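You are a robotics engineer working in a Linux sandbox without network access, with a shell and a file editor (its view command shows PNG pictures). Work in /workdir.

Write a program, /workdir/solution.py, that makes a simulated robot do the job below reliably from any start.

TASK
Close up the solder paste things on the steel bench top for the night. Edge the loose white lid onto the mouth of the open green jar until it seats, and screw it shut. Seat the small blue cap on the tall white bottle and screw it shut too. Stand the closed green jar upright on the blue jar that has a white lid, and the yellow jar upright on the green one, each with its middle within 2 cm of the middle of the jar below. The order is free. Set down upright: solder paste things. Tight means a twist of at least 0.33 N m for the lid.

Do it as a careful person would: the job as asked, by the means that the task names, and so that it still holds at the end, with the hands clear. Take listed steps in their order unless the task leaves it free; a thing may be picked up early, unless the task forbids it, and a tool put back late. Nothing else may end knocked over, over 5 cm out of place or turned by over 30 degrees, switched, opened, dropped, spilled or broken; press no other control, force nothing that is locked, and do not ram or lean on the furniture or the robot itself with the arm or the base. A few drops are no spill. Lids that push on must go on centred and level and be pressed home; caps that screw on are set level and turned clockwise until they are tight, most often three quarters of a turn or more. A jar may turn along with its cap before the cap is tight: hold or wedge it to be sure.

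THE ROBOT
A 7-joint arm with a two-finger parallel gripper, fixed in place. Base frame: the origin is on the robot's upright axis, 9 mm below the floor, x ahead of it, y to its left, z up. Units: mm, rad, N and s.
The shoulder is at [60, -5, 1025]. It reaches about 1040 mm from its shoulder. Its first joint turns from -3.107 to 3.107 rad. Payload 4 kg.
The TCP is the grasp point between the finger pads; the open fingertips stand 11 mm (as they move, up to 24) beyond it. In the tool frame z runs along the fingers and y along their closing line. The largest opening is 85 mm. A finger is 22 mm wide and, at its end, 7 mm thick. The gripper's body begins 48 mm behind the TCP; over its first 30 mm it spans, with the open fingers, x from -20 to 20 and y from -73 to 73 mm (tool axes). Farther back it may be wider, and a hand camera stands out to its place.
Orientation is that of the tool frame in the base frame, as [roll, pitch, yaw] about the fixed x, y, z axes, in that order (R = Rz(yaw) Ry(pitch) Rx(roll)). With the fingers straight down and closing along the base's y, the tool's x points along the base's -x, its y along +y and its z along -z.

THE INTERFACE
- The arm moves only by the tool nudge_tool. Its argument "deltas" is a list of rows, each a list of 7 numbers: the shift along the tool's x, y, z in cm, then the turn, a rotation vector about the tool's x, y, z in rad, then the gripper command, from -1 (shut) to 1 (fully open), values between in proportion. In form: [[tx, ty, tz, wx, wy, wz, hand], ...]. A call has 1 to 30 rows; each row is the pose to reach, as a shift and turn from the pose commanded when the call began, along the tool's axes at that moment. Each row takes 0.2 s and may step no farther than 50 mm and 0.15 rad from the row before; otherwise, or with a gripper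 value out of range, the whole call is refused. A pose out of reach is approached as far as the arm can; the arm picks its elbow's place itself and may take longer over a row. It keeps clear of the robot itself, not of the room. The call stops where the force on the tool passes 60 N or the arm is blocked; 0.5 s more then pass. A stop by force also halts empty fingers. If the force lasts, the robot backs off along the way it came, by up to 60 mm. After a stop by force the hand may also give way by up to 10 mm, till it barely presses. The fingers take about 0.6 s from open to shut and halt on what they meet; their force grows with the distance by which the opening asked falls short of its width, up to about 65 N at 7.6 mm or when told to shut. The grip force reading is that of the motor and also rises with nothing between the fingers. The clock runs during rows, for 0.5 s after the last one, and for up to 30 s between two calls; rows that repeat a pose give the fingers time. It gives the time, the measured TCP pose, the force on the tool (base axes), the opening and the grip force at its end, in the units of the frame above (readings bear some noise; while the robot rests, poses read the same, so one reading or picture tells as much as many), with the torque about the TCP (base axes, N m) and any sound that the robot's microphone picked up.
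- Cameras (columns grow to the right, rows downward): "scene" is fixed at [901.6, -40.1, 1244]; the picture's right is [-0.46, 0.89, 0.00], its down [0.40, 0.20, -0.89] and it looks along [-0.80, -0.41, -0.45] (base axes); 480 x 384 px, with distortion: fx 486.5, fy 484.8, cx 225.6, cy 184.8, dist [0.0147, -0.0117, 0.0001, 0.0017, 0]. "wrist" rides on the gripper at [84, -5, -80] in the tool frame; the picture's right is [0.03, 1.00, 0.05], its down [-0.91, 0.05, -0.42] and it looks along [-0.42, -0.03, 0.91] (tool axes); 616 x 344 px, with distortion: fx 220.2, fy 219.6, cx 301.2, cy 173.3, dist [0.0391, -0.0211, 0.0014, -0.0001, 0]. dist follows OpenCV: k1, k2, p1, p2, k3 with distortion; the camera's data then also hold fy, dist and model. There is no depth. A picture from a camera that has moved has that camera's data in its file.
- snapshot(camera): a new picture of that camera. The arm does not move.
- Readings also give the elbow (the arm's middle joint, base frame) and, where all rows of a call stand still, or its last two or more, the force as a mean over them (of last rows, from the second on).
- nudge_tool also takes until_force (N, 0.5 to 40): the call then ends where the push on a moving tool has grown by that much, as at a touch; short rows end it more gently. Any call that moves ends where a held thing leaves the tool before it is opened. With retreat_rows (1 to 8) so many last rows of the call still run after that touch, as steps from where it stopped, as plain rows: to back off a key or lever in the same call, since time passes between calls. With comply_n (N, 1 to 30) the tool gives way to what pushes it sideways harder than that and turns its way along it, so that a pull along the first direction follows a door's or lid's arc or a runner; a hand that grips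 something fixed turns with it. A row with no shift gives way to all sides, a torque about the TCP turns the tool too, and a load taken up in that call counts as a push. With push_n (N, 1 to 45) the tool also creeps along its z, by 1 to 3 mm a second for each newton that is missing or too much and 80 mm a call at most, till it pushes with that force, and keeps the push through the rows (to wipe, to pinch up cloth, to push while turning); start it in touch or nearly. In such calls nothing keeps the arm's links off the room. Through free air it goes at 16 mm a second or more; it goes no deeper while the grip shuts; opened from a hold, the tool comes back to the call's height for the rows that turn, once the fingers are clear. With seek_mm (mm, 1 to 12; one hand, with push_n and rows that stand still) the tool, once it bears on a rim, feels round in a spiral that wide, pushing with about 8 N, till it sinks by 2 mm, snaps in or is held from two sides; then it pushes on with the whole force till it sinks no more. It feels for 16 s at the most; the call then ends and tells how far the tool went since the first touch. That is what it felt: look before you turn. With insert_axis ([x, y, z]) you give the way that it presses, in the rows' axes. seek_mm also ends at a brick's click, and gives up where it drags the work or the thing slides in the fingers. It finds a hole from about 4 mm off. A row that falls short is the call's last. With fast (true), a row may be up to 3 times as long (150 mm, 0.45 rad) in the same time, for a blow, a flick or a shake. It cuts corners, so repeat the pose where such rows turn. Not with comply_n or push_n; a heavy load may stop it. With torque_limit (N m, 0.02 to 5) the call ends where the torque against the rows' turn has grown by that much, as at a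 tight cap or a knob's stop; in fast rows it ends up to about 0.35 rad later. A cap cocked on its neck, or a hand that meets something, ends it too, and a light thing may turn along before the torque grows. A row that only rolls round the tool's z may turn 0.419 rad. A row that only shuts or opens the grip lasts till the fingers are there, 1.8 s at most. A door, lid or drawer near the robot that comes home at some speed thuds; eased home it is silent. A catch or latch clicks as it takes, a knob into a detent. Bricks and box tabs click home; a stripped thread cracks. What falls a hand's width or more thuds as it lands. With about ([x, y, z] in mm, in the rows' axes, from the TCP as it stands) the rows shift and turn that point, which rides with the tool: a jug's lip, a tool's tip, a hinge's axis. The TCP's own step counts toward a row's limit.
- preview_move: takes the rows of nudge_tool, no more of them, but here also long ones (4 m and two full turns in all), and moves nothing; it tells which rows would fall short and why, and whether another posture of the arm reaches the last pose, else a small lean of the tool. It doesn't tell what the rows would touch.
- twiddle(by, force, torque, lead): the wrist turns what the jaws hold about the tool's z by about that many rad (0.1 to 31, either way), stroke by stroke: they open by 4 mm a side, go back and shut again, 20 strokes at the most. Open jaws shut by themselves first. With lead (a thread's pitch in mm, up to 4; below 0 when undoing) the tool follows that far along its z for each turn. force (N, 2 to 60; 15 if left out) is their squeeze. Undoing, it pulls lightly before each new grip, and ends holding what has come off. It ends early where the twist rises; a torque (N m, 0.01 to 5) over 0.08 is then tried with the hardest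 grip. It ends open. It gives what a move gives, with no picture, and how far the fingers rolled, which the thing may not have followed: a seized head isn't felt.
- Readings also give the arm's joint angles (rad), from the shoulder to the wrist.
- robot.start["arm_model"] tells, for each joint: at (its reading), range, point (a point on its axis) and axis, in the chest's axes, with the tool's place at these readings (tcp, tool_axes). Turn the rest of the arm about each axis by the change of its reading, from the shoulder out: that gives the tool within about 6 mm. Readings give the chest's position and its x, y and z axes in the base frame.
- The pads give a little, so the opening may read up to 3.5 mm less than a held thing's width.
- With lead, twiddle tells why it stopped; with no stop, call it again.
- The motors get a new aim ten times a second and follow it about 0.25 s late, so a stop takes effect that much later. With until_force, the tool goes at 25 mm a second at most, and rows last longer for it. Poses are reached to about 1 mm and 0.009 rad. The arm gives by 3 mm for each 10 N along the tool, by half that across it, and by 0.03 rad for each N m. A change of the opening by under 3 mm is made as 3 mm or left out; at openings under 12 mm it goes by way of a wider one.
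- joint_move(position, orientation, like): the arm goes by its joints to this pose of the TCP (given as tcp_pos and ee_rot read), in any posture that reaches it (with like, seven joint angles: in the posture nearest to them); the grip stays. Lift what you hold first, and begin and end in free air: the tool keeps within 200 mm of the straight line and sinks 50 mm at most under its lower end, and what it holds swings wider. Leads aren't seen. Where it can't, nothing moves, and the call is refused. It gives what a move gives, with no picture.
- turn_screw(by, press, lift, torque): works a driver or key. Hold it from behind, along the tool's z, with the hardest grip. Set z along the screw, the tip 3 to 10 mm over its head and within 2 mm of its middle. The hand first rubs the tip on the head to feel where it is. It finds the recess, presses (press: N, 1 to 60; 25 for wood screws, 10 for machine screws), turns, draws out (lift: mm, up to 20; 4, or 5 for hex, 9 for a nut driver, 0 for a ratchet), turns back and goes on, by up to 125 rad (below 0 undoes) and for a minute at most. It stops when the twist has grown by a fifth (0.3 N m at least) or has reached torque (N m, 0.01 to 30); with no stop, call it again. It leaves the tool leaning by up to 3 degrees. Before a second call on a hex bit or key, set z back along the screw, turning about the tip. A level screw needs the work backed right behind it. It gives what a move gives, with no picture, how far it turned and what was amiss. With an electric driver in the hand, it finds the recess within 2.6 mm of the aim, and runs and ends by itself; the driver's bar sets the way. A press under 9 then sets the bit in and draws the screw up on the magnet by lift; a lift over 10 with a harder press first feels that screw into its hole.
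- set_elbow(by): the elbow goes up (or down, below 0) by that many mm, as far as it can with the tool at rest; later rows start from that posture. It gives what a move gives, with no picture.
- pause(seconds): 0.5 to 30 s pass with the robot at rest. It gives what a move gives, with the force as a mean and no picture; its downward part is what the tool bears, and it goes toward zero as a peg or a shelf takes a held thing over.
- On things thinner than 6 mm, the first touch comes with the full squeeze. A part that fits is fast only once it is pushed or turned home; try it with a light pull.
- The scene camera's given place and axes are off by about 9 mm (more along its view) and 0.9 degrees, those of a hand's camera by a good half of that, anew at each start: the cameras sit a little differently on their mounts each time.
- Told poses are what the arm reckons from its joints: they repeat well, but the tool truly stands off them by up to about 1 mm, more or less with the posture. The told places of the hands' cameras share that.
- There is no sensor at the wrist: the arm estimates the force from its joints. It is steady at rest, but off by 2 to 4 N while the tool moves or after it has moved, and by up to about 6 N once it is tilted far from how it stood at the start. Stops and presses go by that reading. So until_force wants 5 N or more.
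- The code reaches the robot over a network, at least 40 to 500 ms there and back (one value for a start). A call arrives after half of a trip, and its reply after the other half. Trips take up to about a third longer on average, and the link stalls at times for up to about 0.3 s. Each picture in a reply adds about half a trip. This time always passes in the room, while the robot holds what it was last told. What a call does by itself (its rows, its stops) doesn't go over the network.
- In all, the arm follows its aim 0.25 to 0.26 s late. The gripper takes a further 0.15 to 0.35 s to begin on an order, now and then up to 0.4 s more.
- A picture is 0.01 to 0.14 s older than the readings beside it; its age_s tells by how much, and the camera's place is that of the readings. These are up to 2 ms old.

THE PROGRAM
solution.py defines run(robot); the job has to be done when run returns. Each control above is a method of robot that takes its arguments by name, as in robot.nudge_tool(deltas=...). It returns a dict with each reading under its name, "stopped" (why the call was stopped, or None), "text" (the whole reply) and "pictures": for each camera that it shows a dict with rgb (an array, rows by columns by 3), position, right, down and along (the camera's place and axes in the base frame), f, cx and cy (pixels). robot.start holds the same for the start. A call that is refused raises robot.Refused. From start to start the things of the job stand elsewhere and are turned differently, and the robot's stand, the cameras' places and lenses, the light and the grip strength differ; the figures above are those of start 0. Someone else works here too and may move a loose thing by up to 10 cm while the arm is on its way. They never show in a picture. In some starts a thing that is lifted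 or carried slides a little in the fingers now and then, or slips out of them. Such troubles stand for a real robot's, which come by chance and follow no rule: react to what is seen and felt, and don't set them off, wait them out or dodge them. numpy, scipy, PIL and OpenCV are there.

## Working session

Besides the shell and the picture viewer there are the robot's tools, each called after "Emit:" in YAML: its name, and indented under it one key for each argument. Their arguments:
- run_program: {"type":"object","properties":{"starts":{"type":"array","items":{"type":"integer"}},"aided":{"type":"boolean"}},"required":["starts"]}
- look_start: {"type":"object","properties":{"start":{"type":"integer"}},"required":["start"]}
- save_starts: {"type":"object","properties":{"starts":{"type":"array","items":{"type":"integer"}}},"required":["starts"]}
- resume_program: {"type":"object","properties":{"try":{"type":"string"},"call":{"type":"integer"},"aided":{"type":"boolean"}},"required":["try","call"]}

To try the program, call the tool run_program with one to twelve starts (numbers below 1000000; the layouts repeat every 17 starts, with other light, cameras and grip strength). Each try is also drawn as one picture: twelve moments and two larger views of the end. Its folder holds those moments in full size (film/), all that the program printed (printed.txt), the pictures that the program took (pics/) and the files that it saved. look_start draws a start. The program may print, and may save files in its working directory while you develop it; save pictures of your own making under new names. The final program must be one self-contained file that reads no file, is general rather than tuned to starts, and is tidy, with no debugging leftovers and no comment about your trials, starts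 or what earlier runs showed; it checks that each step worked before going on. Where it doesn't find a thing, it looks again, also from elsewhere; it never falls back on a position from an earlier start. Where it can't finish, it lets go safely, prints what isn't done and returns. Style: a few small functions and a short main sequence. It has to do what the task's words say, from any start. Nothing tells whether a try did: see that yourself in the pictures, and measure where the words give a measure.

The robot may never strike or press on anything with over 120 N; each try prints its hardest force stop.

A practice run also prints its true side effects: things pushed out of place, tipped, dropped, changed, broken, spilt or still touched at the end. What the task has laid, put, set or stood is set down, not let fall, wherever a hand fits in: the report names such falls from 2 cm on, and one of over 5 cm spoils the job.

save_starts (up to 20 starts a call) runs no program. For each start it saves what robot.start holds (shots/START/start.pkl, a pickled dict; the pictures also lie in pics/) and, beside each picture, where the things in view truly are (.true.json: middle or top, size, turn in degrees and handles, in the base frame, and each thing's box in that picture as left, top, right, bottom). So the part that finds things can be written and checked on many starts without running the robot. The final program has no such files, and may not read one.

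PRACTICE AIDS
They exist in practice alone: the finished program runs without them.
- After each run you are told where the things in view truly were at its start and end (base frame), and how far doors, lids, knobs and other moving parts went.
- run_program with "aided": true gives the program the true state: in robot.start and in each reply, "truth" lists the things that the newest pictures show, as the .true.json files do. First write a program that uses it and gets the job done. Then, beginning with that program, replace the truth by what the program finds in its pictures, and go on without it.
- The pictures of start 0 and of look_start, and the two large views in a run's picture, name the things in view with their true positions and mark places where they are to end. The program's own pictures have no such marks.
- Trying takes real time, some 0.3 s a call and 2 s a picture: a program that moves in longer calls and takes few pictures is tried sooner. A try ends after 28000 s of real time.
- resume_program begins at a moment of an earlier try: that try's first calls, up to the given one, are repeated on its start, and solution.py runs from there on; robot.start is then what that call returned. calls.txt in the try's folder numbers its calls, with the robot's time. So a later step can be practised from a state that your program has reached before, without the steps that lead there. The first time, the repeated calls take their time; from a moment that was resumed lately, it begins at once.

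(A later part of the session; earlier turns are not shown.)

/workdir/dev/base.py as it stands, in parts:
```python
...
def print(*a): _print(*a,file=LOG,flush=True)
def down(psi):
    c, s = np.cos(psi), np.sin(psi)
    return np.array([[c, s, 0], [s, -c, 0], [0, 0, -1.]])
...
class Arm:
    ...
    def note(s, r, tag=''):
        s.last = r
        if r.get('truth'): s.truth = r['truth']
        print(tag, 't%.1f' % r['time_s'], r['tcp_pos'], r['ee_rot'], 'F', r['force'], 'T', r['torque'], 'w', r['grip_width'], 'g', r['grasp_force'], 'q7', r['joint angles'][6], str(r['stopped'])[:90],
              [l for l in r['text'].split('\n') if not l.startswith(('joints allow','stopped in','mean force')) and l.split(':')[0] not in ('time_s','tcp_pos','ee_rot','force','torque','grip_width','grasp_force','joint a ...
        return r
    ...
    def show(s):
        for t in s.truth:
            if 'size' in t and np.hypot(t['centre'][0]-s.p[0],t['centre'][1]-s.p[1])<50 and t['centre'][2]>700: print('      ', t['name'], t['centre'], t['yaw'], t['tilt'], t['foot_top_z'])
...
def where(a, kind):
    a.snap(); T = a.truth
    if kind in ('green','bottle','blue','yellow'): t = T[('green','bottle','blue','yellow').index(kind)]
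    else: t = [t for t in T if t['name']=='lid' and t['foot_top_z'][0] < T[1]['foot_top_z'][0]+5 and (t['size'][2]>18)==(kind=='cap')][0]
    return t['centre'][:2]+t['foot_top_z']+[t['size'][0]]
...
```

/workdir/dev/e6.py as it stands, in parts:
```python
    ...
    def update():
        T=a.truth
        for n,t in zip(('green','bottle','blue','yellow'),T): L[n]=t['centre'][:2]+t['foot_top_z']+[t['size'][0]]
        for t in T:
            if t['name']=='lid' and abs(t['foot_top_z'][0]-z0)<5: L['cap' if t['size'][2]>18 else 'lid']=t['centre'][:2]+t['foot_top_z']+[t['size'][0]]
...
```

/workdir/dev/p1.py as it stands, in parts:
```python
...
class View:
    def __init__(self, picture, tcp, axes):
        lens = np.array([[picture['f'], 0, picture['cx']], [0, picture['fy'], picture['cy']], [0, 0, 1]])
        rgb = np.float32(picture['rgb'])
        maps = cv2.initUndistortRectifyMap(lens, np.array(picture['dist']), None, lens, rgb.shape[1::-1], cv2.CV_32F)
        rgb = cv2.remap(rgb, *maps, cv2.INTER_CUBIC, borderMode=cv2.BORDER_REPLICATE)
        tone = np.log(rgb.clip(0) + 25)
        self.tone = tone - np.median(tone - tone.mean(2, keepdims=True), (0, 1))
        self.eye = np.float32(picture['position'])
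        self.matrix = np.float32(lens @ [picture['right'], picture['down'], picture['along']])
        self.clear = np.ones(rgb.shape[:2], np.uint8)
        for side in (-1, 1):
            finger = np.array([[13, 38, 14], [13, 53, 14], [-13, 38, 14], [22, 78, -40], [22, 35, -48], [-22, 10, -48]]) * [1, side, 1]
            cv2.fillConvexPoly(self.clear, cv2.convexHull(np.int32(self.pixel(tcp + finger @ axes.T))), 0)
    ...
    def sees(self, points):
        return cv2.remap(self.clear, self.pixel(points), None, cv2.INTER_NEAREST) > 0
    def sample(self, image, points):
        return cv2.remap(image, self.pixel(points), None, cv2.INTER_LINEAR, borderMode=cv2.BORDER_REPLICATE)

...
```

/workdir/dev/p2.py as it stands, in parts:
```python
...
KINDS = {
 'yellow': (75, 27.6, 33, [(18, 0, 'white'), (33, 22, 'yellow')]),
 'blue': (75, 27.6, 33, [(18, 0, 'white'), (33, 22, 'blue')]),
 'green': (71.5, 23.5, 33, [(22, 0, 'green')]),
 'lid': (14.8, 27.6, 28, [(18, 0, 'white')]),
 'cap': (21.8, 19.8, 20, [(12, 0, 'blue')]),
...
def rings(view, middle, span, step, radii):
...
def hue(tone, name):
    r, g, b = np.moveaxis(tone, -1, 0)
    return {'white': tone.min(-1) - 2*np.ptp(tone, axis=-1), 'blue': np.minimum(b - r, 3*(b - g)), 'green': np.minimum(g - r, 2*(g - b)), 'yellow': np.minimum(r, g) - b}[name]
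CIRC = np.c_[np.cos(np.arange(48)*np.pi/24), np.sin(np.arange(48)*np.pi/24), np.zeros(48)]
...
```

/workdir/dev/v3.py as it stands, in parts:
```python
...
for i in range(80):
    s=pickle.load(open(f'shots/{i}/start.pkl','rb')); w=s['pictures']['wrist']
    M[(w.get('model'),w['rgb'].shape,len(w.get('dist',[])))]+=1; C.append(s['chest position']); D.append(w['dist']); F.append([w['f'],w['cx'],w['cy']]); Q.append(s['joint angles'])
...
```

View /workdir/pics/a.png

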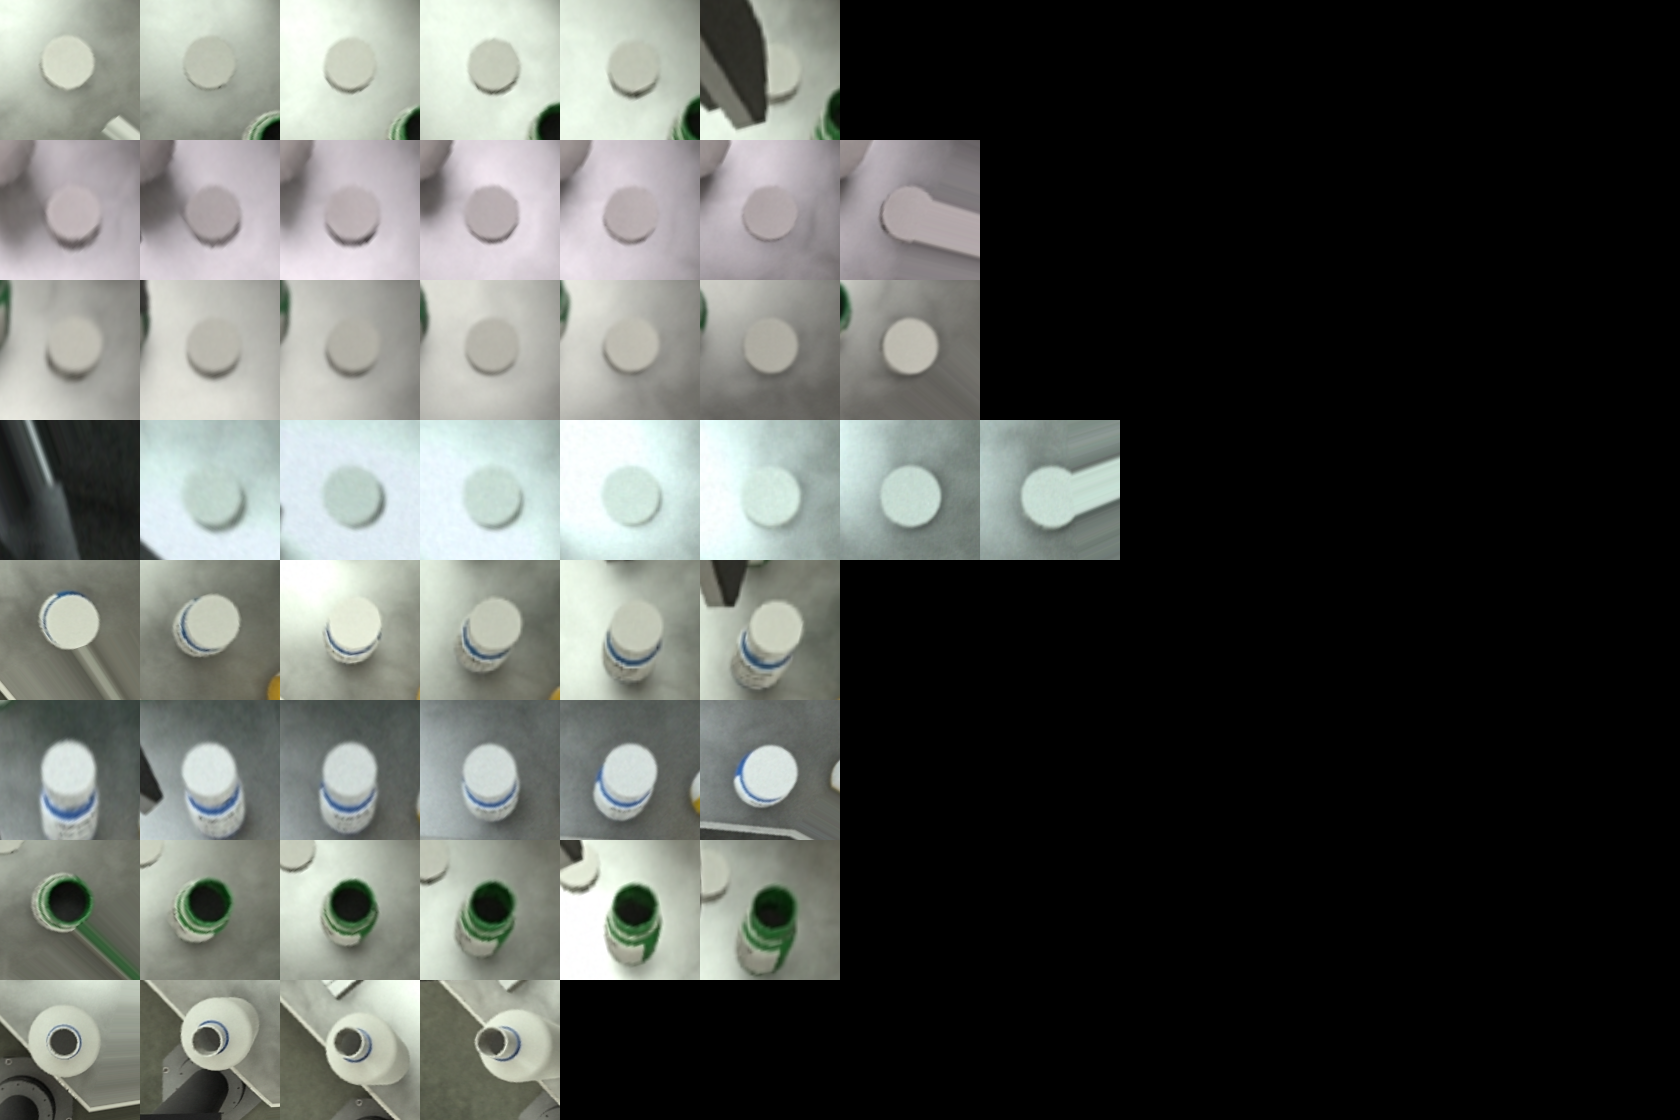

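```bash
cd /workdir && cat >> dev/p2.py <<'E'

EPS=.005
KINDS['green']=(71.5, 23.5, 33, [(22, 6, 'green')])
def looks_like(kind, views, p, s):
    f=[]
    for pr, d, c in KINDS[kind][3]:
        pts = p + s*(pr*CIRC - np.outer(d + np.arange(-6, 7, 2)*(d > 0), [0, 0, 1])[:, None])
        vals = [np.percentile(hue(v.sample(v.tone, pts) - v.level, c).max(0), 85 if 15 < d < 30 else 25) for v in views if v.sees(pts).all()]
        f.append(np.median(vals) if vals else -9)
    return f
def peaks(kind, views, z0, n=6, step=2.5, mode=0):
    s = z0/792; h, r = KINDS[kind][:2]
    middle = np.array([400, -330, z0 + h*s]); span=550
    R = [rings(v, middle, span, step, [r*s]) for v in views]
    if mode==0: S = np.sort([cv2.dilate(a[0], None) for a, _ in R], 0)[-4:].mean(0)
    else: S = sum(cv2.dilate(a[0], None)*m for a, m in R)/(sum(m for a,m in R)+1)
    S = cv2.blur(S, (3, 3))
    out = []
    for _ in range(n):
        _, sc, _, at = cv2.minMaxLoc(S); cv2.circle(S, at, 14, 0, -1)
        p = middle + [at[0]*step - span, at[1]*step - span, 0]
        out.append((sc, p, looks_like(kind, views, p, s)))
    return out
E
sed -i 's/        self.eye = np.float32/        self.level = np.median(self.tone)\n        self.eye = np.float32/' dev/p1.py
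cat > dev/t_det.py <<'E'
import sys,pickle,time; sys.path.insert(0,'dev')
from p2 import *
np.set_printoptions(suppress=True,precision=2,linewidth=200)
O={(k,m):[] for k in KINDS for m in (0,1)}
for st in range(12):
    P=pickle.load(open(f'runs/012_start{st}/pics.pkl','rb')); t=time.time()
    V=[View(p,p['tcp'],p['R']) for p in P]; L=P[-1]['L']; z0=L['green'][2]
    for k,m in O:
        pk=peaks(k,V,z0,8,mode=m); d=[np.linalg.norm(p[:2]-L[k][:2]) for _,p,_ in pk]
        tr=[(a[0],min(a[2]),i) for i,(a,b) in enumerate(zip(pk,d)) if b<18] or [(0,0,9)]
        fa=[(a[0],min(a[2])) for a,b in zip(pk,d) if b>=18 and min(a[2])>.06] or [(0,0)]
        O[k,m].append([*tr[0],*fa[0]])
for k in O: print(k); print(np.array(O[k]).T[[0,1,3]])
E
python3 dev/t_det.py
```

```text
('yellow', 0)
[[0.94 0.9  0.95 0.97 0.93 0.96 0.95 0.92 0.95 0.93 0.94 0.94]
 [0.86 0.63 0.67 0.6  0.64 0.65 0.72 0.55 0.65 0.65 0.59 0.61]
 [0.   0.   0.   0.   0.   0.   0.   0.   0.   0.47 0.   0.  ]]
('yellow', 1)
[[0.82 0.71 0.81 0.83 0.82 0.79 0.76 0.73 0.78 0.8  0.77 0.74]
 [0.86 0.63 0.67 0.6  0.64 0.65 0.72 0.55 0.65 0.65 0.59 0.61]
 [0.   0.   0.   0.   0.   0.   0.   0.   0.   0.   0.   0.  ]]
('blue', 0)
[[0.95 0.77 0.96 0.95 0.92 0.93 0.92 0.87 0.94 0.92 0.96 0.96]
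 [0.27 0.14 0.39 0.36 0.49 0.26 0.15 0.21 0.59 0.56 0.48 0.56]
 [0.   0.47 0.   0.   0.   0.   0.   0.   0.   0.   0.   0.  ]]
('blue', 1)
[[0.78 0.6  0.76 0.76 0.8  0.66 0.74 0.65 0.79 0.76 0.82 0.8 ]
 [0.27 0.14 0.39 0.36 0.48 0.24 0.13 0.21 0.59 0.56 0.43 0.56]
 [0.   0.   0.   0.   0.   0.   0.   0.   0.   0.   0.   0.  ]]
('green', 0)
[[0.88 0.89 0.95 0.79 0.77 0.94 0.83 0.85 0.85 0.92 0.9  0.9 ]
 [0.54 0.26 0.27 0.55 0.51 0.4  0.42 0.56 0.62 0.56 0.45 0.47]
 [0.48 0.   0.51 0.53 0.   0.53 0.49 0.   0.   0.   0.5  0.49]]
('green', 1)
[[0.73 0.7  0.8  0.64 0.68 0.74 0.69 0.71 0.69 0.72 0.74 0.7 ]
 [0.54 0.28 0.25 0.53 0.51 0.4  0.48 0.53 0.62 0.56 0.46 0.5 ]
 [0.36 0.   0.4  0.33 0.31 0.34 0.37 0.32 0.33 0.33 0.39 0.39]]
('lid', 0)
[[0.88 0.67 0.81 0.84 0.93 0.9  0.83 0.76 0.94 0.81 0.95 0.93]
 [0.61 0.48 0.5  0.47 0.53 0.64 0.51 0.39 0.48 0.5  0.51 0.45]
 [0.56 0.7  0.53 0.55 0.49 0.56 0.51 0.55 0.53 0.   0.   0.  ]]
('lid', 1)
[[0.66 0.5  0.66 0.66 0.74 0.62 0.58 0.61 0.79 0.6  0.79 0.75]
 [0.61 0.48 0.5  0.47 0.53 0.64 0.51 0.39 0.48 0.5  0.51 0.45]
 [0.38 0.47 0.34 0.35 0.34 0.34 0.3  0.36 0.3  0.   0.   0.38]]
('cap', 0)
[[0.88 0.89 0.91 0.92 0.92 0.9  0.91 0.9  0.85 0.93 0.92 0.87]
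 [0.48 0.61 0.62 0.66 0.73 0.44 0.79 0.59 0.56 0.53 0.6  0.46]
 [0.   0.   0.   0.   0.   0.   0.   0.   0.   0.   0.   0.  ]]
('cap', 1)
[[0.64 0.7  0.72 0.75 0.73 0.58 0.64 0.74 0.55 0.6  0.75 0.65]
 [0.48 0.62 0.62 0.66 0.73 0.44 0.79 0.59 0.56 0.52 0.6  0.45]
 [0.   0.   0.   0.   0.   0.   0.   0.   0.   0.   0.   0.  ]]
('bottle', 0)
[[0.77 0.72 0.79 0.84 0.79 0.85 0.76 0.8  0.82 0.88 0.84 0.87]
 [0.26 0.35 0.19 0.26 0.22 0.13 0.28 0.23 0.23 0.35 0.22 0.23]
 [0.36 0.4  0.4  0.   0.41 0.   0.   0.   0.47 0.   0.38 0.42]]
('bottle', 1)
[[0.64 0.57 0.62 0.67 0.65 0.67 0.59 0.65 0.67 0.72 0.7  0.69]
 [0.24 0.35 0.18 0.26 0.23 0.12 0.26 0.23 0.23 0.35 0.22 0.23]
 [0.   0.28 0.32 0.28 0.26 0.24 0.   0.23 0.27 0.   0.24 0.29]]
```

```bash
cd /workdir && cat > dev/sol.py <<'E'
"""Cap the bottle, close the green jar, and stack the green and yellow jars on the blue one.

A pose is (x, y, z, yaw, tilt, lean). At zero angles the fingers point down and the camera is on
the side away from the robot; tilt tips the hand sideways, lean tips it about the closing line.
"""
import itertools

import cv2
import numpy as np
from scipy.optimize import least_squares
from scipy.spatial import cKDTree
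from scipy.spatial.transform import Rotation

SHOULDER = np.array([60., -5., 1025.])
UPPER_ARM, FOREARM, HAND_LENGTH, REACH = 421, 314, 310, 720
FINGERS_DOWN = Rotation.from_euler('x', np.pi)
UP = np.array([0., 0., 1.])
YAWS = np.linspace(-2.75, 2.75, 45)
CIRCLE = np.array([[np.cos(a), np.sin(a), 0] for a in np.arange(48) * np.pi / 24])
NOMINAL_BENCH = 792     # all sizes scale with the bench's height
MARGIN = 25             # room wanted around the hand
STROKE = 1.5            # turn between two grips on a lid
TIGHT, SNUG = .33, .48  # the twist asked for, and the twist aimed at

# Height, radius of the top, radius of the body, depth of the grip, and the colours of some
# circles on the thing, as (radius, depth under the top, colour, percentage that shows it).
SHAPES = {
    'yellow jar': (75, 27.6, 33, 12, [(18, 0, 'white', 75), (33, 22, 'yellow', 12)]),
    'blue jar': (75, 27.6, 33, 12, [(18, 0, 'white', 75), (33, 22, 'blue', 12)]),
    'green jar': (75, 27.6, 33, 12, [(18, 0, 'white', 75), (33, 22, 'green', 12)]),
    'open jar': (71.5, 23.5, 33, 12, [(22, 6, 'green', 75)]),
    'bottle': (200, 15.5, 46, 18, [(36, 45, 'white', 75), (18, 24, 'blue', 12)]),
    'cap': (21.8, 19.8, 20, 18, [(12, 0, 'blue', 75)]),
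    'lid': (14.8, 27.6, 28, 11.5, [(18, 0, 'white', 75)]),
}
SEAT_DEPTH = {'lid': 8, 'cap': 15}


class Trouble(Exception):
    """A step did not work out."""


class Thing:
    """An upright round thing; foot is the middle of its underside."""

    def __init__(self, name, scale, foot):
        self.scale, self.foot = scale, np.array(foot, float)
        self.become(name)

    def become(self, name):
        self.name, self.colours = name, SHAPES[name][4]
        self.height, self.radius, self.girth, self.grip_depth = self.scale * np.array(SHAPES[name][:4])

    @property
    def top(self):
        return self.foot + self.height * UP


# ---------------------------------------------------------------- seeing

class View:
    """A wrist picture in logarithmic, white-balanced tones, and its projection."""

    def __init__(self, picture, pose, mount):
        self.picture, self.tool = picture, axes(pose)
        self.lens = np.array([[picture['f'], 0, picture['cx']], [0, picture['fy'], picture['cy']], [0, 0, 1]])
        rgb = np.float32(picture['rgb'])
        maps = cv2.initUndistortRectifyMap(self.lens, np.array(picture['dist']), None, self.lens,
                                           rgb.shape[1::-1], cv2.CV_32F)
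        tone = np.log(cv2.remap(rgb, *maps, cv2.INTER_CUBIC, borderMode=cv2.BORDER_REPLICATE).clip(0) + 25)
        self.tone = tone - np.median(tone - tone.mean(2, keepdims=True), (0, 1)) - np.median(tone)
        self.remount(mount)
        self.clear = np.ones(rgb.shape[:2], np.uint8)
        finger = np.array([[13, 38, 14], [13, 53, 14], [-13, 38, 14], [22, 78, -40], [22, 35, -48], [-22, 10, -48]])
        for side in (-1, 1):
            outline = self.pixel(pose[:3] + self.tool.apply(finger * [1, side, 1]))
            cv2.fillConvexPoly(self.clear, cv2.convexHull(np.int32(outline)), 0)

    def remount(self, mount):
        """Correct the camera's told place by a shift and a turn in the tool's axes."""
        turn = Rotation.from_rotvec(self.tool.apply(mount[3:]))
        self.eye = np.float32(self.picture['position'] + self.tool.apply(mount[:3]))
        self.matrix = np.float32(self.lens @ turn.apply([self.picture[k] for k in ('right', 'down', 'along')]))

    def pixel(self, points):
        ray = (points - self.eye) @ self.matrix.T
        return np.float32(ray[..., :2] / np.maximum(ray[..., 2:], .01))

    def sample(self, image, points):
        return cv2.remap(image, self.pixel(points), None, cv2.INTER_LINEAR)

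    def rings(self, middle, cells, step, radii):
        """For each radius, how much of a circle shows around each place of a level grid."""
        plane = self.matrix @ np.c_[[step, 0, 0], [0, step, 0], middle - self.eye - cells * step * (1 - UP)]
        warp = dict(M=plane, dsize=(2 * cells + 1,) * 2, flags=cv2.WARP_INVERSE_MAP | cv2.INTER_CUBIC)
        tone = cv2.warpPerspective(self.tone, borderMode=cv2.BORDER_REPLICATE, **warp)
        gx, gy = (cv2.Sobel(tone, -1, *order, scale=1 / 8) for order in ((1, 0), (0, 1)))
        xx, yy, xy = (cv2.transform(a, np.ones((1, 3))) for a in (gx * gx, gy * gy, gx * gy))
        weight = cv2.warpPerspective(self.clear, **warp) / (cv2.dilate(xx + yy, None, iterations=int(1.2 / step)) + 4e-5 * step)
        y, x = step * (np.indices((2 * int(max(radii) / step) + 7,) * 2) - int(max(radii) / step) - 3)
        kernels = [np.exp(2j * np.arctan2(y, x) - ((np.hypot(x, y) - r) / step) ** 2) for r in radii]
        return np.array([(cv2.filter2D((xx - yy) * weight, -1, k.real) + cv2.filter2D(2 * xy * weight, -1, k.imag))
                         / abs(k).sum() for k in kernels], np.float32)


def shows_colour(views, top, scale, radius, depth, colour, share):
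    """Whether a circle on a thing with this top has the colour in most views."""
    depths = depth + np.arange(-6, 7, 2) * (depth > 0)
    points = top + scale * (radius * CIRCLE - depths[:, None, None] * UP)
    strengths = []
    for view in views:
        if view.sample(view.clear, points).mean() > .9:
            r, g, b = tone = np.moveaxis(view.sample(view.tone, points), 2, 0)
            strength = {'white': tone.min(0) - 2 * np.ptp(tone, axis=0) + .4, 'yellow': np.minimum(r, g) - b,
                        'blue': np.minimum(b - r, 3 * (b - g)), 'green': np.minimum(g - r, 2 * (g - b))}[colour]
            strengths.append(np.percentile(strength.max(0), 100 - share))
    return bool(strengths) and np.median(strengths) > .07


def search(views, thing, others):
    """Score and foot of the likeliest place of the thing, at its height and clear of the others."""
    cells, step = 320, 2.5
    middle = np.r_[SHOULDER[:2], thing.top[2]]
    scores = [cv2.dilate(view.rings(middle, cells, step, [thing.radius])[0], None) for view in views]
    scores = cv2.blur(np.sort(scores, axis=0)[-4:].mean(0), (3, 3))
    while scores.max() > .55:
        _, score, _, peak = cv2.minMaxLoc(scores)
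        cv2.circle(scores, peak, 14, 0, -1)
        top = middle + step * np.r_[np.subtract(peak, cells), 0]
        if (all(distance(top, other.top) > other.girth + 10 for other in others)
                and all(shows_colour(views, top, thing.scale, *circle) for circle in thing.colours)):
            return score, top - thing.height * UP
    return 0, None


def pinpoint(view, top, radius):
    """The middle of the rim of about this radius near top, or None where there is none."""
    cells, step, near = 130, .4, 45
    scores = view.rings(top, cells, step, radius + np.arange(-2.4, 2.5, step))
    scores = scores[:, cells - near:cells + near + 1, cells - near:cells + near + 1]
    column, row = cv2.minMaxLoc((scores.clip(0) ** 2).sum(0))[3]
    if scores[:, row, column].max() < .35:
        return None
    return top + step * np.array([column - near, row - near, 0])


def edge_points(views):
    """Points in space on the edges that each view shares with the views before and after it."""
    features, found = [], []
    for view in views:
        soft = cv2.GaussianBlur(view.tone, (0, 0), 1.2)
        grey = soft.mean(2) + 5
        features.append(np.dstack([grey, 2 * (soft[..., 0] - soft[..., 1]), *np.gradient(4 * grey)]) * view.clear[..., None])
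    depths = 1 / np.linspace(1 / 140, 1 / 900, 200, dtype=np.float32)
    for i in range(1, len(views) - 1):
        edges = cv2.Canny(*(np.int16(100 * features[i][..., k]) for k in (3, 2)), 6, 10, L2gradient=True)
        rows, columns = np.nonzero(edges * cv2.erode(views[i].clear, None, iterations=2))
        wanted = features[i][rows, columns, None]
        rays = np.float32(np.c_[columns, rows, np.ones(len(rows))]) @ np.linalg.inv(views[i].matrix).T
        points = views[i].eye + rays[:, None] * depths[:, None]
        misfit = sum(np.linalg.norm(views[j].sample(features[j], points) - wanted, axis=2) for j in (i - 1, i + 1))
        misfit /= .1 + np.linalg.norm(wanted[..., 2:], axis=2)
        best = misfit.argmin(1)
        rival = np.where(abs(np.arange(len(depths)) - best[:, None]) > 4, misfit, np.inf).min(1)
        sure = misfit.min(1) < np.minimum(1, rival / 1.5)
        found.append(points[sure, best[sure]])
    return np.vstack(found)


def furniture(views, things, bench):
    """What stands on the bench besides the things, as columns (x, y, top, radius)."""
    points = edge_points(views)
    points = points[(points[:, 2] > bench + 15) & (distance(points, SHOULDER) < 900)]
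    for thing in things:
        points = points[(distance(points, thing.top) > thing.girth + 18) | (points[:, 2] > thing.top[2] + 30)]
    points = points[cKDTree(points).query(points, 7)[0][:, -1] < 10]
    cells = np.unique(np.round(points[:, :2] / 8), axis=0) * 8
    around = cKDTree(points[:, :2]).query_ball_point(cells, 40)
    return np.array([[*cell, points[near, 2].max(), 0] for cell, near in zip(cells, around) if len(near) > 25]).reshape(-1, 4)


def fit_mount(views, thing):
    """The camera's error on its mount, from views of a thing whose height is known."""
    marks = [(view, pinpoint(view, thing.top, thing.radius)) for view in views]
    marks = [(view, view.pixel(top)) for view, top in marks if top is not None]
    usual = np.array([4, 4, 4, .008, .008, .008])

    def misfit(guess):
        for view, _ in marks:
            view.remount(usual * guess[:6])
        return np.r_[np.ravel([view.pixel(thing.top + [*guess[6:], 0]) - pixel for view, pixel in marks]), .2 * guess[:6]]

    def slope(guess):
        return np.array([misfit(guess + .1 * e) - misfit(guess - .1 * e) for e in np.eye(8)]).T / .2

    fit = least_squares(misfit, np.zeros(8), slope, loss='soft_l1', f_scale=.5)
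    return usual * fit.x[:6], np.abs(fit.fun[:-6]).reshape(-1, 2).max(1)


# ---------------------------------------------------------------- moving

def distance(a, b):
    """Distance seen from above."""
    return np.hypot(a[..., 0] - b[..., 0], a[..., 1] - b[..., 1])


def bearing(point):
    return np.arctan2(point[..., 1] - SHOULDER[1], point[..., 0] - SHOULDER[0])


def axes(pose):
    angles = np.stack([bearing(pose) + pose[..., 3], pose[..., 4], pose[..., 5]], -1)
    return Rotation.from_euler('ZXY', angles) * FINGERS_DOWN


def shifted(pose, shift):
    """The pose moved along the tool's own axes, without turning."""
    moved = np.array(pose, float)
    moved[..., :3] += axes(pose).apply(shift)
    moved[..., 3] -= bearing(moved) - bearing(pose)
    return moved


def fingertip(width):
    """How far the fingertips stand beyond the TCP at this opening."""
    return np.interp(width, [0, 32, 60, 85], [24, 23, 19, 11])


def overreach(poses):
    """Roughly by how many mm the arm's length or its wrist's bend falls short of each pose."""
    along = axes(poses).apply(UP)
    wrist = poses[:, :3] - HAND_LENGTH * along - SHOULDER
    span = np.linalg.norm(wrist, axis=1)
    sag = np.arccos(np.clip((span ** 2 + FOREARM ** 2 - UPPER_ARM ** 2) / (2 * span * FOREARM), -1, 1))
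    bend = np.arccos((wrist * along).sum(1) / span) - sag
    return np.maximum(span - REACH, 200 * (bend - 2)).clip(0)


class Arm:
    """The robot's controls, in poses."""

    def __init__(self, robot):
        self.robot, self.reading, self.opening = robot, robot.start, 85

    @property
    def pose(self):
        place = np.array(self.reading['tcp_pos'], float)
        heading, tilt, lean = (Rotation.from_euler('xyz', self.reading['ee_rot']) * FINGERS_DOWN).as_euler('ZXY')
        return np.r_[place, (heading - bearing(place) + np.pi) % (2 * np.pi) - np.pi, tilt, lean]

    def nudge(self, rows, **options):
        """Run rows of shifts (mm) and turns in the tool's axes; returns why they stopped, if they did."""
        deltas = np.c_[np.multiply(rows, [.1, .1, .1, 1, 1, 1]), np.full(len(rows), self.opening / 42.5 - 1)]
        self.reading = self.robot.nudge_tool(deltas=deltas.tolist(), **options)
        return self.reading['stopped']

    def grip(self, opening):
        self.opening = min(opening, 85)
        self.nudge(np.zeros((1, 6)))

    def press(self, force):
        """Push down with this force, giving way to all sides."""
        self.nudge(np.zeros((8, 6)), push_n=force, comply_n=1)

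    def move(self, goal, **options):
        """Go straight to the pose; returns why the arm stopped short, if it did."""
        for _ in range(4):
            start = self.pose
            count = int(np.linalg.norm((goal - start)[:3]) / 30 + abs(goal - start)[3:].sum() / .14) + 1
            path, into_tool = np.linspace(start, goal, count + 1)[1:31], axes(start).inv()
            rows = np.c_[into_tool.apply(path[:, :3] - start[:3]), (into_tool * axes(path)).as_rotvec()]
            if self.nudge(rows, **options) or count <= 30:
                break
        return self.reading['stopped']

    def settle(self, goal):
        for _ in range(4):
            if np.all(abs(self.pose - goal) < [.4, .4, 1, .02, .006, .006]):
                break
            self.move(goal)

    def swing(self, goal):
        """Go to the pose by the joints, so that the elbow ends up on top."""
        try:
            self.reading = self.robot.joint_move(position=goal[:3].tolist(), orientation=axes(goal).as_euler('xyz').tolist(),
                                                 like=[float(bearing(goal)), 0, 0, 1.5, 0, 1.2, float(goal[3])])
        except self.robot.Refused:
            self.move(goal)


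# ---------------------------------------------------------------- the work

class Worker(Arm):
    """The arm, with what it knows of the bench."""

    def __init__(self, robot):
        super().__init__(robot)
        self.things, self.held, self.bench = [], None, None
        self.columns, self.mount = np.zeros((0, 4)), np.zeros(6)
        self.survey_height = min(self.pose[2] + 20, 1220)
        self.camera = axes(self.pose).inv().apply(robot.start['pictures']['wrist']['position'] - self.pose[:3])

    def look(self):
        return View(self.robot.snapshot(camera='wrist')['pictures']['wrist'], self.pose, self.mount)

    def risk(self, poses, width, load=None, ignore=()):
        """A cost for each pose that grows as the hand or its load gets near anything, or out of reach."""
        columns = [[*SHOULDER[:2], 0, 0], *self.columns[distance(self.columns, poses.mean(0)) < np.ptp(poses[:, :2], axis=0).sum() + 300]]
        for thing in self.things:
            if thing is not load and thing not in ignore:
                columns += [[*thing.top, thing.radius], [*(thing.top - 15 * UP), thing.girth]]
        columns, tool = np.array(columns), axes(poses)
        discs = [(0, 0, -48, 45), (-40, 0, -95, 24), (80, 0, -60, 28), (0, 0, -200, 50), (0, 0, -280, 55)]
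        for side in (-1, 1):
            discs += [(0, side * (width / 2 + 2), fingertip(width), 12), (0, side * (width / 2 + 14), -15, 18), (62, side * 25, -150, 28)]
        discs = [(poses[:, :3] + tool.apply(disc[:3]) - np.outer(disc[3] * abs(poses[:, 5]), UP), disc[3]) for disc in discs]
        if load:
            discs.append((poses[:, :3] - grip_height(load) * UP, load.girth))
        cost = 100 * overreach(poses)
        for middle, radius in discs:
            gap = np.maximum(distance(middle[:, None], columns) - radius - columns[:, 3], middle[:, 2:] - columns[:, 2])
            cost += (MARGIN - gap.min(1)).clip(0) ** 2
        return cost

    def travel(self, goal):
        """Go to the pose by the shortest way that keeps clear: up, across, perhaps nearer the robot, and down."""
        ends, routes = np.array([self.pose, goal]), []
        inward = (SHOULDER - ends[:, :3])[:, :2] / distance(ends, SHOULDER)[:, None]
        for height, *pulls in itertools.product(np.linspace(ends[:, 2].min(), self.survey_height, 9), (0, 50, 120), (0, 50, 120)):
            vias = np.c_[ends[:, :2] + inward * np.c_[pulls], np.maximum(ends[:, 2], height), ends[:, 3:]]
            routes.append(np.array([ends[0], *vias, goal]))
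        best, lowest = None, np.inf
        for route in sorted(routes, key=length):
            if length(route) < lowest:
                poses = np.vstack([np.linspace(a, b, int(length([a, b]) / 15) + 2)[1:] for a, b in zip(route, route[1:])])
                cost = length(route) + self.risk(poses, self.reading['grip_width'], self.held).sum()
                best, lowest = (route, cost) if cost < lowest else (best, lowest)
        for before, pose in zip(best, best[1:]):
            if length([before, pose]) > 0 and self.move(pose):
                raise Trouble(f'the arm was stopped on its way: {self.reading["stopped"]}')
            self.check_grip()

    def sweep(self, side):
        """Views of the bench from a zigzag arc around the robot."""
        poses = [np.r_[SHOULDER[:2] + (400 + 60 * (i % 2)) * np.array([np.cos(a), np.sin(a)]), self.survey_height, side * 1.57, side * .45, 0]
                 for i, a in enumerate(np.radians(np.arange(-120, 25, 8) + 8 * side))]
        if distance(self.pose, poses[0]) > distance(self.pose, poses[-1]):
            poses.reverse()
        if self.things:
            self.travel(min(poses, key=lambda pose: distance(pose, self.pose)))
        self.swing(poses[0])
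        views = []
        for pose in poses:
            self.move(pose)
            self.reading = self.robot.pause(seconds=.5)
            views.append(self.look())
        return views

    def identify(self, views, bench):
        """Find the six things and the furniture in the views; says whether all were found."""
        self.bench, self.things = bench, []
        for name in ('yellow jar', 'blue jar', 'open jar', 'bottle', 'cap', 'lid'):
            thing = Thing(name, bench / NOMINAL_BENCH, bench * UP)
            score, thing.foot = search(views, thing, self.things)
            if score:
                self.things.append(thing)
        self.columns = furniture(views, self.things, bench)
        self.corners = np.array([thing.foot for thing in self.things])
        if len(self.things) < 6:
            raise Trouble(f'only these were found: {[thing.name for thing in self.things]}')

    def take_stock(self, side):
        """Find everything; feel the height of the blue jar and true up the camera on it."""
        views = self.sweep(side)
        heights = np.arange(.88, 1.13, .0125) * NOMINAL_BENCH
        self.identify(views, max(heights, key=lambda z: search(views, Thing('yellow jar', z / NOMINAL_BENCH, z * UP), [])[0]))
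        jar = self.things[1]
        close = [self.look_down_on(jar)]
        for yaws in (YAWS[32:41], YAWS[18:27], YAWS[4:13]):
            poses = np.array([[*(jar.top + 50 * UP), yaw, 0, 0] for yaw in yaws])
            self.travel(poses[np.argmin(self.risk(poses, 85) + abs(yaws - yaws.mean()))])
            close.append(self.look())
        tops = [pinpoint(view, jar.top, jar.radius) for view in close]
        if any(top is None for top in tops):
            raise Trouble('the blue jar is not where it was seen')
        above = np.r_[np.mean(tops[1:], axis=0) + 50 * UP, self.pose[3], 0, 0]
        self.grip(0)
        self.move(above)
        touched = self.move(shifted(above, 55 * UP), until_force=6)
        top = self.pose[2] - fingertip(0)
        self.move(above)
        self.grip(85)
        jar.foot = np.r_[above[:2], top - jar.height]
        mount, misfit = fit_mount(close + views, jar)
        if not touched or misfit[:4].max() > 2:
            raise Trouble('the views of the blue jar do not agree')
        self.mount = mount
        for view in views:
            view.remount(mount)
        self.identify(views, top / (1 + SHAPES['blue jar'][0] / NOMINAL_BENCH))

    def look_down_on(self, thing):
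        """A view with the camera straight above the thing."""
        heights = (135, 175, 215)
        poses = np.array([[*(thing.top + height * UP), yaw, 0, 0] for height in heights for yaw in YAWS[2:-2]])
        poses = shifted(poses, -self.camera - self.mount[:3])
        cost = self.risk(poses, self.reading['grip_width'], self.held) + poses[:, 2] + 5 * abs(poses[:, 3] - self.pose[3])
        self.travel(poses[cost.argmin()])
        self.reading = self.robot.pause(seconds=.5)
        return self.look()

    def locate(self, thing):
        """Bring the thing's place up to date, looking all over the bench if it has gone."""
        for side in (1, -1, -1, 1, 1, -1):
            view = self.look_down_on(thing)
            top = pinpoint(view, thing.top, thing.radius)
            if top is not None and shows_colour([view], top, thing.scale, *thing.colours[0]):
                thing.foot[:2] = top[:2]
                if distance(top, view.eye) < 5:
                    return
            else:
                others = [other for other in self.things if other not in (thing, self.held) and other.top[2] > thing.foot[2] + 5]
                score, foot = search(self.sweep(side), thing, others)
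                thing.foot = foot if score else thing.foot
        raise Trouble(f'the {thing.name} was not found')

    def check_grip(self):
        if self.held and abs(self.reading['grip_width'] - 2 * self.held.radius) > 7:
            lost, self.held = self.held, None
            lost.foot[2] = self.bench
            raise Trouble(f'the {lost.name} is not in the fingers')

    def pick(self, thing, destination, leans=(0,)):
        """Take the thing by its top, with a lean that suits both its place and its destination."""
        self.locate(thing)
        opening = 2 * thing.radius + 20
        options = []
        for lean in leans:
            cost, pose = self.best_hold(thing, thing.foot, lean, opening)
            options.append((cost + self.best_hold(thing, destination, lean, opening)[0] + 100 * abs(lean), pose))
        pose = min(options, key=lambda option: option[0])[1]
        above = shifted(pose, -(thing.grip_depth + 20) * UP)
        self.grip(opening)
        self.travel(above)
        self.settle(above)
        top = pinpoint(self.look(), thing.top, thing.radius)
        if top is None or distance(top, thing.top) > 4:
            raise Trouble(f'the {thing.name} has moved')
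        if self.move(pose, until_force=7):
            raise Trouble(f'the hand met something on its way to the {thing.name}')
        self.settle(pose)
        self.grip(0)
        self.held = thing
        self.check_grip()
        self.move(above)
        self.check_grip()

    def best_hold(self, thing, foot, lean, opening):
        """Cost and pose of the best way to hold the thing while it stands at foot."""
        poses = np.array([[*(foot + grip_height(thing) * UP), yaw, 0, lean] for yaw in YAWS])
        cost = sum(self.risk(p, opening, ignore=[thing]) for p in (poses, shifted(poses, -30 * UP)))
        cost += 3 * abs(YAWS - self.pose[3]) + 10 * np.cos(YAWS)
        return cost.min(), poses[cost.argmin()]

    def set_down(self, foot):
        """Stand the held thing at foot, and let go once it bears there."""
        thing = self.held
        pose = self.best_hold(thing, foot, self.pose[5], 2 * thing.radius + 20)[1]
        above = shifted(pose, -25 * UP)
        self.travel(above)
        self.settle(above)
        touched = self.move(shifted(pose, 8 * UP), until_force=7)
        self.check_grip()
        if not touched or self.pose[2] > pose[2] + 12:
            raise Trouble(f'the {thing.name} found no footing')
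        thing.foot = np.array(foot)
        self.let_go()

    def let_go(self):
        pose, self.held = self.pose, None
        self.grip(self.reading['grip_width'] + 20)
        self.move(shifted(pose, -35 * UP))
        self.grip(85)

    def best_stroke(self, vessel, foot, closure):
        """Cost and first pose of the best stroke for screwing the closure on the vessel at foot."""
        seat = foot + (vessel.height - SEAT_DEPTH[closure.name] * vessel.scale + grip_height(closure)) * UP
        poses = np.array([[*seat, yaw, 0, 0] for yaw in YAWS])
        cost = self.risk(poses, 2 * closure.radius + 20, ignore=[vessel, closure]) + 10 * (1 + np.cos(YAWS))
        cost += 100 * overreach(shifted(poses, -25 * UP))
        count = round(STROKE / (YAWS[1] - YAWS[0]))
        worst = np.lib.stride_tricks.sliding_window_view(cost, count + 1).max(1)
        return worst.min(), poses[worst.argmin() + count]

    def free_spot(self, thing, closure=None):
        """A near place with room for the thing, and for closing it; amid the things' first places, so on the bench."""
        spots = np.random.default_rng(0).dirichlet([.5] * len(self.corners), 200) @ self.corners
        others = np.array([*self.columns, *([*other.top, other.girth] for other in self.things if other is not thing)])
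        gaps = (distance(spots[:, None], others) - others[:, 3]).min(1) - thing.girth
        cost = (40 - gaps).clip(0) ** 2 + .1 * distance(spots, thing.foot)
        cost += [self.best_stroke(thing, spot, closure)[0] if closure else self.best_hold(thing, spot, self.pose[5], 85)[0] for spot in spots]
        return spots[cost.argmin()]

    def seat(self, vessel):
        """Lower the held closure onto the vessel's neck; returns the pose there."""
        closure = self.held
        self.locate(vessel)
        depth = SEAT_DEPTH[closure.name] * closure.scale
        pose = self.best_stroke(vessel, vessel.foot, closure)[1]
        above = shifted(pose, -(depth + 12) * UP)
        self.travel(above)
        self.settle(above)
        touched = self.move(shifted(pose, 10 * UP), until_force=8)
        self.check_grip()
        if not touched or not -6 < self.pose[2] - pose[2] < .4 * depth:
            raise Trouble(f'the {closure.name} did not seat')
        return self.pose

    def regrip(self, yaw):
        """Open, turn the hand back to this yaw, and take hold again."""
        self.press(8)
        pose = np.r_[self.pose[:3], yaw, 0, 0]
        self.grip(2 * self.held.radius + 14)
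        self.settle(pose)
        self.grip(0)
        self.check_grip()

    def tighten(self, idle):
        """Turn on in small steps and return the greatest twist. Only the push keeps the vessel from
        turning along, so the push grows until the twist is reached."""
        twists, push = [], 25
        self.press(push)
        level = self.pose[2]
        for _ in range(round(STROKE / .06)):
            sink = np.clip(.35 * (push - self.reading['force'][2]), -2, 3)
            self.nudge([[0, 0, sink, 0, 0, .06]])
            twists.append(self.reading['torque'][2] - idle)
            if twists[-1] > SNUG or self.pose[2] < level - 5 or sum(twist > .17 for twist in twists) > 9:
                break
            if twists[-1] > .17 and push < 55:
                push += 10
                if push <= 45:
                    self.press(push)
        return max(twists)

    def screw(self, seated):
        """Screw the held closure down from the pose where it seated; returns the twist reached."""
        idle = []
        for _ in range(3):
            self.press(20)
            self.nudge(np.outer(np.arange(1, 9) / 8, [0, 0, 0, 0, 0, STROKE]), push_n=20, torque_limit=.6)
            idle.append(self.reading['torque'][2])
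            self.regrip(seated[3])
        twist = self.tighten(np.median(idle))
        self.press(8)
        return twist


def grip_height(thing):
    """How high the TCP is over the foot of a thing that it holds."""
    return thing.height - thing.grip_depth + fingertip(2 * thing.radius)


def length(route):
    """Length of a way through poses, with turns counted at the camera's radius."""
    return np.linalg.norm(np.diff(route, axis=0) * [1, 1, 1, 100, 100, 100], axis=1).sum()


LEANS = (0, .15, -.15, .3, -.3, .45, -.45)


def close(worker, vessel, closure):
    if worker.best_stroke(vessel, vessel.foot, closure)[0] > 150:
        spot = worker.free_spot(vessel, closure)
        worker.pick(vessel, spot, LEANS)
        worker.set_down(spot)
    worker.pick(closure, vessel.top)
    twist = worker.screw(worker.seat(vessel))
    vessel.foot[:2] = worker.pose[:2]
    worker.things.remove(closure)
    worker.let_go()
    print(f'The {closure.name} is on, with a twist of {twist:.2f} N m.')


def stack(worker, upper, lower):
    worker.pick(upper, lower.top, LEANS)
    worker.locate(lower)
    worker.set_down(lower.top)
    worker.locate(upper)
    print(f'The {upper.name} stands {distance(upper.top, lower.top):.0f} mm off the middle of the {lower.name}.')


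def attempt(worker, step, *things):
    for _ in range(4):
        try:
            step(worker, *things)
            return True
        except Trouble as trouble:
            print(f'Trying again: {trouble}.')
            if worker.held:
                worker.move(shifted(worker.pose, -25 * UP))
                worker.set_down(worker.free_spot(worker.held))
            else:
                worker.let_go()
    return False


def run(robot):
    worker = Worker(robot)
    attempt(worker, Worker.take_stock, 1)
    yellow, blue, green, bottle, cap, lid = worker.things
    attempt(worker, close, bottle, cap)
    attempt(worker, close, green, lid)
    green.become('green jar')
    attempt(worker, stack, green, blue)
    attempt(worker, stack, yellow, green)
E
cat > dev/wrap.py <<'E'


# ================= development wrapper
import pickle, sys, time, traceback, builtins
np.set_printoptions(suppress=True, precision=2, linewidth=220)
_LOG = open('log.txt', 'w'); _PICS = []; _W = {}
def log(*a): builtins.print(*a, file=_LOG, flush=True)
def print(*a): builtins.print(*a); log('##', *a)
_KEYS = ('time_s','tcp_pos','ee_rot','force','torque','grip_width','grasp_force','joint angles','elbow','chest position','chest axes')
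def _where():
    f = sys._getframe(2); n = []
    while f and f.f_code.co_name not in ('run', 'attempt'):
        if f.f_code.co_name not in ('nudge', 'g', '<listcomp>', '<lambda>'): n.append(f.f_code.co_name)
        f = f.f_back
    return '>'.join(n[::-1])
class _Proxy:
    def __init__(s, r): s.r = r; s.start = r.start; s.Refused = r.Refused; s.last = r.start; _W['truth'] = r.start.get('truth')
    def __getattr__(s, name):
        def call(**k):
            r = getattr(s.r, name)(**k); w = _where()
            if name == 'snapshot':
                _W['truth'] = r.get('truth')
                p = dict(r['pictures'][k['camera']]); p.update(reading={q: s.last[q] for q in _KEYS}, tag=w, truth=r.get('truth')); _PICS.append(p)
                if 'sweep' not in w: log('   pic', len(_PICS) - 1, w)
                return r
            s.last = r
            extra = [l[:110] for l in r['text'].split('\n') if not l.startswith(('joints allow','stopped in','mean force')) and l.split(':')[0] not in _KEYS]
            if name != 'pause' and ('sweep' not in w or extra or r['stopped'] or name != 'nudge_tool'):
                a = Arm(s); a.reading = r
                log('t%.0f' % r['time_s'], w, len(k.get('deltas', [])), '%.1f %.1f %.1f | %.2f %.3f %.3f' % tuple(a.pose), 'F', *r['force'], 'Tz', r['torque'][2], 'w', r['grip_width'], 'g', r['grasp_force'], 'q7 %.2f' % r['joint angles'][6], str(r['stopped'] or '')[:60], *extra)
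            return r
        return call
def _true(top):
    T = [t for t in _W.get('truth') or [] if 'foot_top_z' in t and abs(t['foot_top_z'][1] - top[2]) < 25]
    if not T: return ''
    t = min(T, key=lambda t: distance(np.array(t['centre']), top))
    return 'err %s' % (top - [*t['centre'][:2], t['foot_top_z'][1]])
def _spy(name, show):
    f = globals()[name]
    def g(*a, **k):
        r = f(*a, **k); show(r, *a); return r
    globals()[name] = g
_spy('pinpoint', lambda r, v, top, *a: 'fit_mount' in _where() or log('   pinpoint', top, None if r is None else r - top, '' if r is None else _true(r)))
_spy('fit_mount', lambda r, *a: log('   mount', r[0][:3], r[0][3:] * 1000, r[1]))
_spy('search', lambda r, v, t, *a: r[0] and log('   search', t.name, '%.2f' % r[0], r[1], _true(r[1] + t.height * UP)))
_spy('furniture', lambda r, *a: _W.__setitem__('columns', r))
_run = run
def run(robot):
    t = time.time()
    try: _run(_Proxy(robot))
    except Exception: log(traceback.format_exc()); raise
    finally:
        log('real', time.time() - t, 'cpu', time.process_time()); pickle.dump(dict(pics=_PICS, columns=_W.get('columns')), open('pics.pkl', 'wb'))
E
cat > dev/t_off.py <<'E'
import sys,pickle,time; sys.path.insert(0,'dev')
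from sol import *
np.set_printoptions(suppress=True,precision=2,linewidth=200)
class R: pass
def pose_of(p):
    r=R(); r.start=p.get('reading') or dict(tcp_pos=p['tcp'],ee_rot=Rotation.from_matrix(p['R']).as_euler('xyz')); return Arm(r).pose
if __name__=='__main__':
  for st in (1,8):
    P=pickle.load(open(f'runs/012_start{st}/pics.pkl','rb')); t=time.time()
    V=[View(p,pose_of(p),np.zeros(6)) for p in P]; L=P[-1]['L']; print(pose_of(P[3]),L['green'][2])
    hs=np.arange(.88,1.13,.0125)*792
    sc=[search(V,Thing('yellow jar',z/792,z*UP),[])[0] for z in hs]; print(np.array(sc),time.time()-t); z=hs[np.argmax(sc)]
    T=[]
    for n in ('yellow jar', 'blue jar', 'open jar', 'bottle', 'cap', 'lid'):
        th=Thing(n,z/792,z*UP); s,th.foot=search(V,th,T); T.append(th); print(n,s,th.foot)
    print(len(furniture(V,T,z)),time.time()-t)
E
python3 dev/t_off.py
```

```text
[  76.4  -460.1  1158.5     1.57   -0.45   -0.01] 766.0
[0.   0.   0.66 0.75 0.84 0.9  0.92 0.88 0.8  0.71 0.61 0.56 0.   0.   0.   0.   0.   0.   0.   0.  ] 19.41438055038452
yellow jar 0.9156878590583801 [645.    -5.   756.36]
blue jar 0.8490275740623474 [532.5  -82.5  756.36]
open jar 0.9312405586242676 [ 522.5  -230.    756.36]
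bottle 0.8123847246170044 [ 195.   -340.    756.36]
cap 0.9016004800796509 [ 342.5  -227.5   756.36]
lid 0.7529217004776001 [ 455.   -312.5   756.36]
1426 30.021514654159546
[ 516.6    63.7  1064.6     1.56   -0.45   -0.  ] 742.0
[0.55 0.   0.76 0.88 0.93 0.93 0.87 0.73 0.58 0.   0.   0.   0.   0.   0.   0.   0.   0.   0.   0.  ] 18.373241662979126
yellow jar 0.9302440881729126 [ 492.5  -537.5   736.56]
blue jar 0.9172040224075317 [ 362.5  -532.5   736.56]
open jar 0.8638182878494263 [ 262.5  -595.    736.56]
bottle 0.8247435092926025 [  17.5  -530.    736.56]
cap 0.8668897747993469 [ 117.5  -460.    736.56]
lid 0.9467609524726868 [ 162.5  -605.    736.56]
914 29.407156467437744
```

```bash
cd /workdir && sed -i 's/side \* 1.57, side \* .45, 0/side * 1.57, -side * .45, 0/' dev/sol.py && cat dev/sol.py dev/wrap.py > solution.py
```

```text
(no output)
```

Emit:
run_program:
  starts: [1]
  aided: true

```text
start 1: the program ran to its end; ended at 476 s after 337 calls; force stops 0; side effects: none; picture: runs/013_start1/film.png
truly, at the start (base frame, mm): solder paste jar middle [520.0, -217.0, 801.0], turned -92.0 degrees; alcohol bottle middle [202.0, -328.0, 862.0], turned -114.0 degrees; solder paste jar middle [526.0, -72.0, 801.0], turned -138.0 degrees; solder paste jar middle [637.0, 4.0, 801.0], turned 63.0 degrees; lid middle [344.0, -215.0, 777.0], turned 93.0 degrees; viscometer spindle middle [554.0, -492.0, 1001.0], turned to 0.0 degrees (shut 0.0, open 360.0); viscometer head middle [586.0, -526.0, 1092.0], slid to 0.0 (shut 0.0, open 53.0); lid middle [456.0, -300.0, 773.0], turned 95.0 degrees
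truly, at the end (base frame, mm): solder paste jar middle [527.0, -72.0, 872.0], turned -139.0 degrees; alcohol bottle middle [201.0, -327.0, 862.0], turned -139.0 degrees; solder paste jar middle [526.0, -72.0, 801.0], turned -138.0 degrees; solder paste jar middle [528.0, -73.0, 944.0], turned 4.0 degrees; lid middle [528.0, -73.0, 975.0], turned 4.0 degrees; lid middle [527.0, -72.0, 903.0], turned -146.0 degrees; paste mixer time dial middle [735.0, -110.0, 810.0], turned to 0.0 degrees (shut 0.0, open 180.0); paste mixer start button middle [673.0, -183.0, 816.0], slid to -0.0 (shut 0.0, open 4.0); paste mixer power switch middle [802.0, -42.0, 810.0], turned to 0.0 degrees (shut 0.0, open 90.0); paste mixer lid middle [834.0, -207.0, 966.0], turned to -0.0 degrees (shut 0.0, open 85.0)
truly, parts that move: viscometer spindle turns from 0 (shut) to 360 (open) degrees: 0 at the start, 0 to 0 on the way, 0 at the end; viscometer head slides from 0 (shut) to 53 (open) mm: 0 at the start, 0 to 0 on the way, 0 at the end; viscometer power switch turns from 0 (shut) to 90 (open) degrees: 0 at the start, 0 to 0 on the way, 0 at the end; paste mixer start button slides from 0 (shut) to 4 (open) mm: -0 at the start, -0 to -0 on the way, -0 at the end; paste mixer lid turns from 0 (shut) to 85 (open) degrees: -0 at the start, -0 to -0 on the way, -0 at the end; paste mixer time dial turns from 0 (shut) to 180 (open) degrees: 0 at the start, 0 to 0 on the way, 0 at the end; spatulas drawer slides from 0 (shut) to 346 (open) mm: 0 at the start, 0 to 0 on the way, 0 at the end; paste mixer power switch turns from 0 (shut) to 90 (open) degrees: 0 at the start, 0 to 0 on the way, 0 at the end
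The cap is on, with a twist of 0.34 N m.
The lid is on, with a twist of 0.49 N m.
The green jar stands 1 mm off the middle of the blue jar.
The yellow jar stands 1 mm off the middle of the green jar.
```

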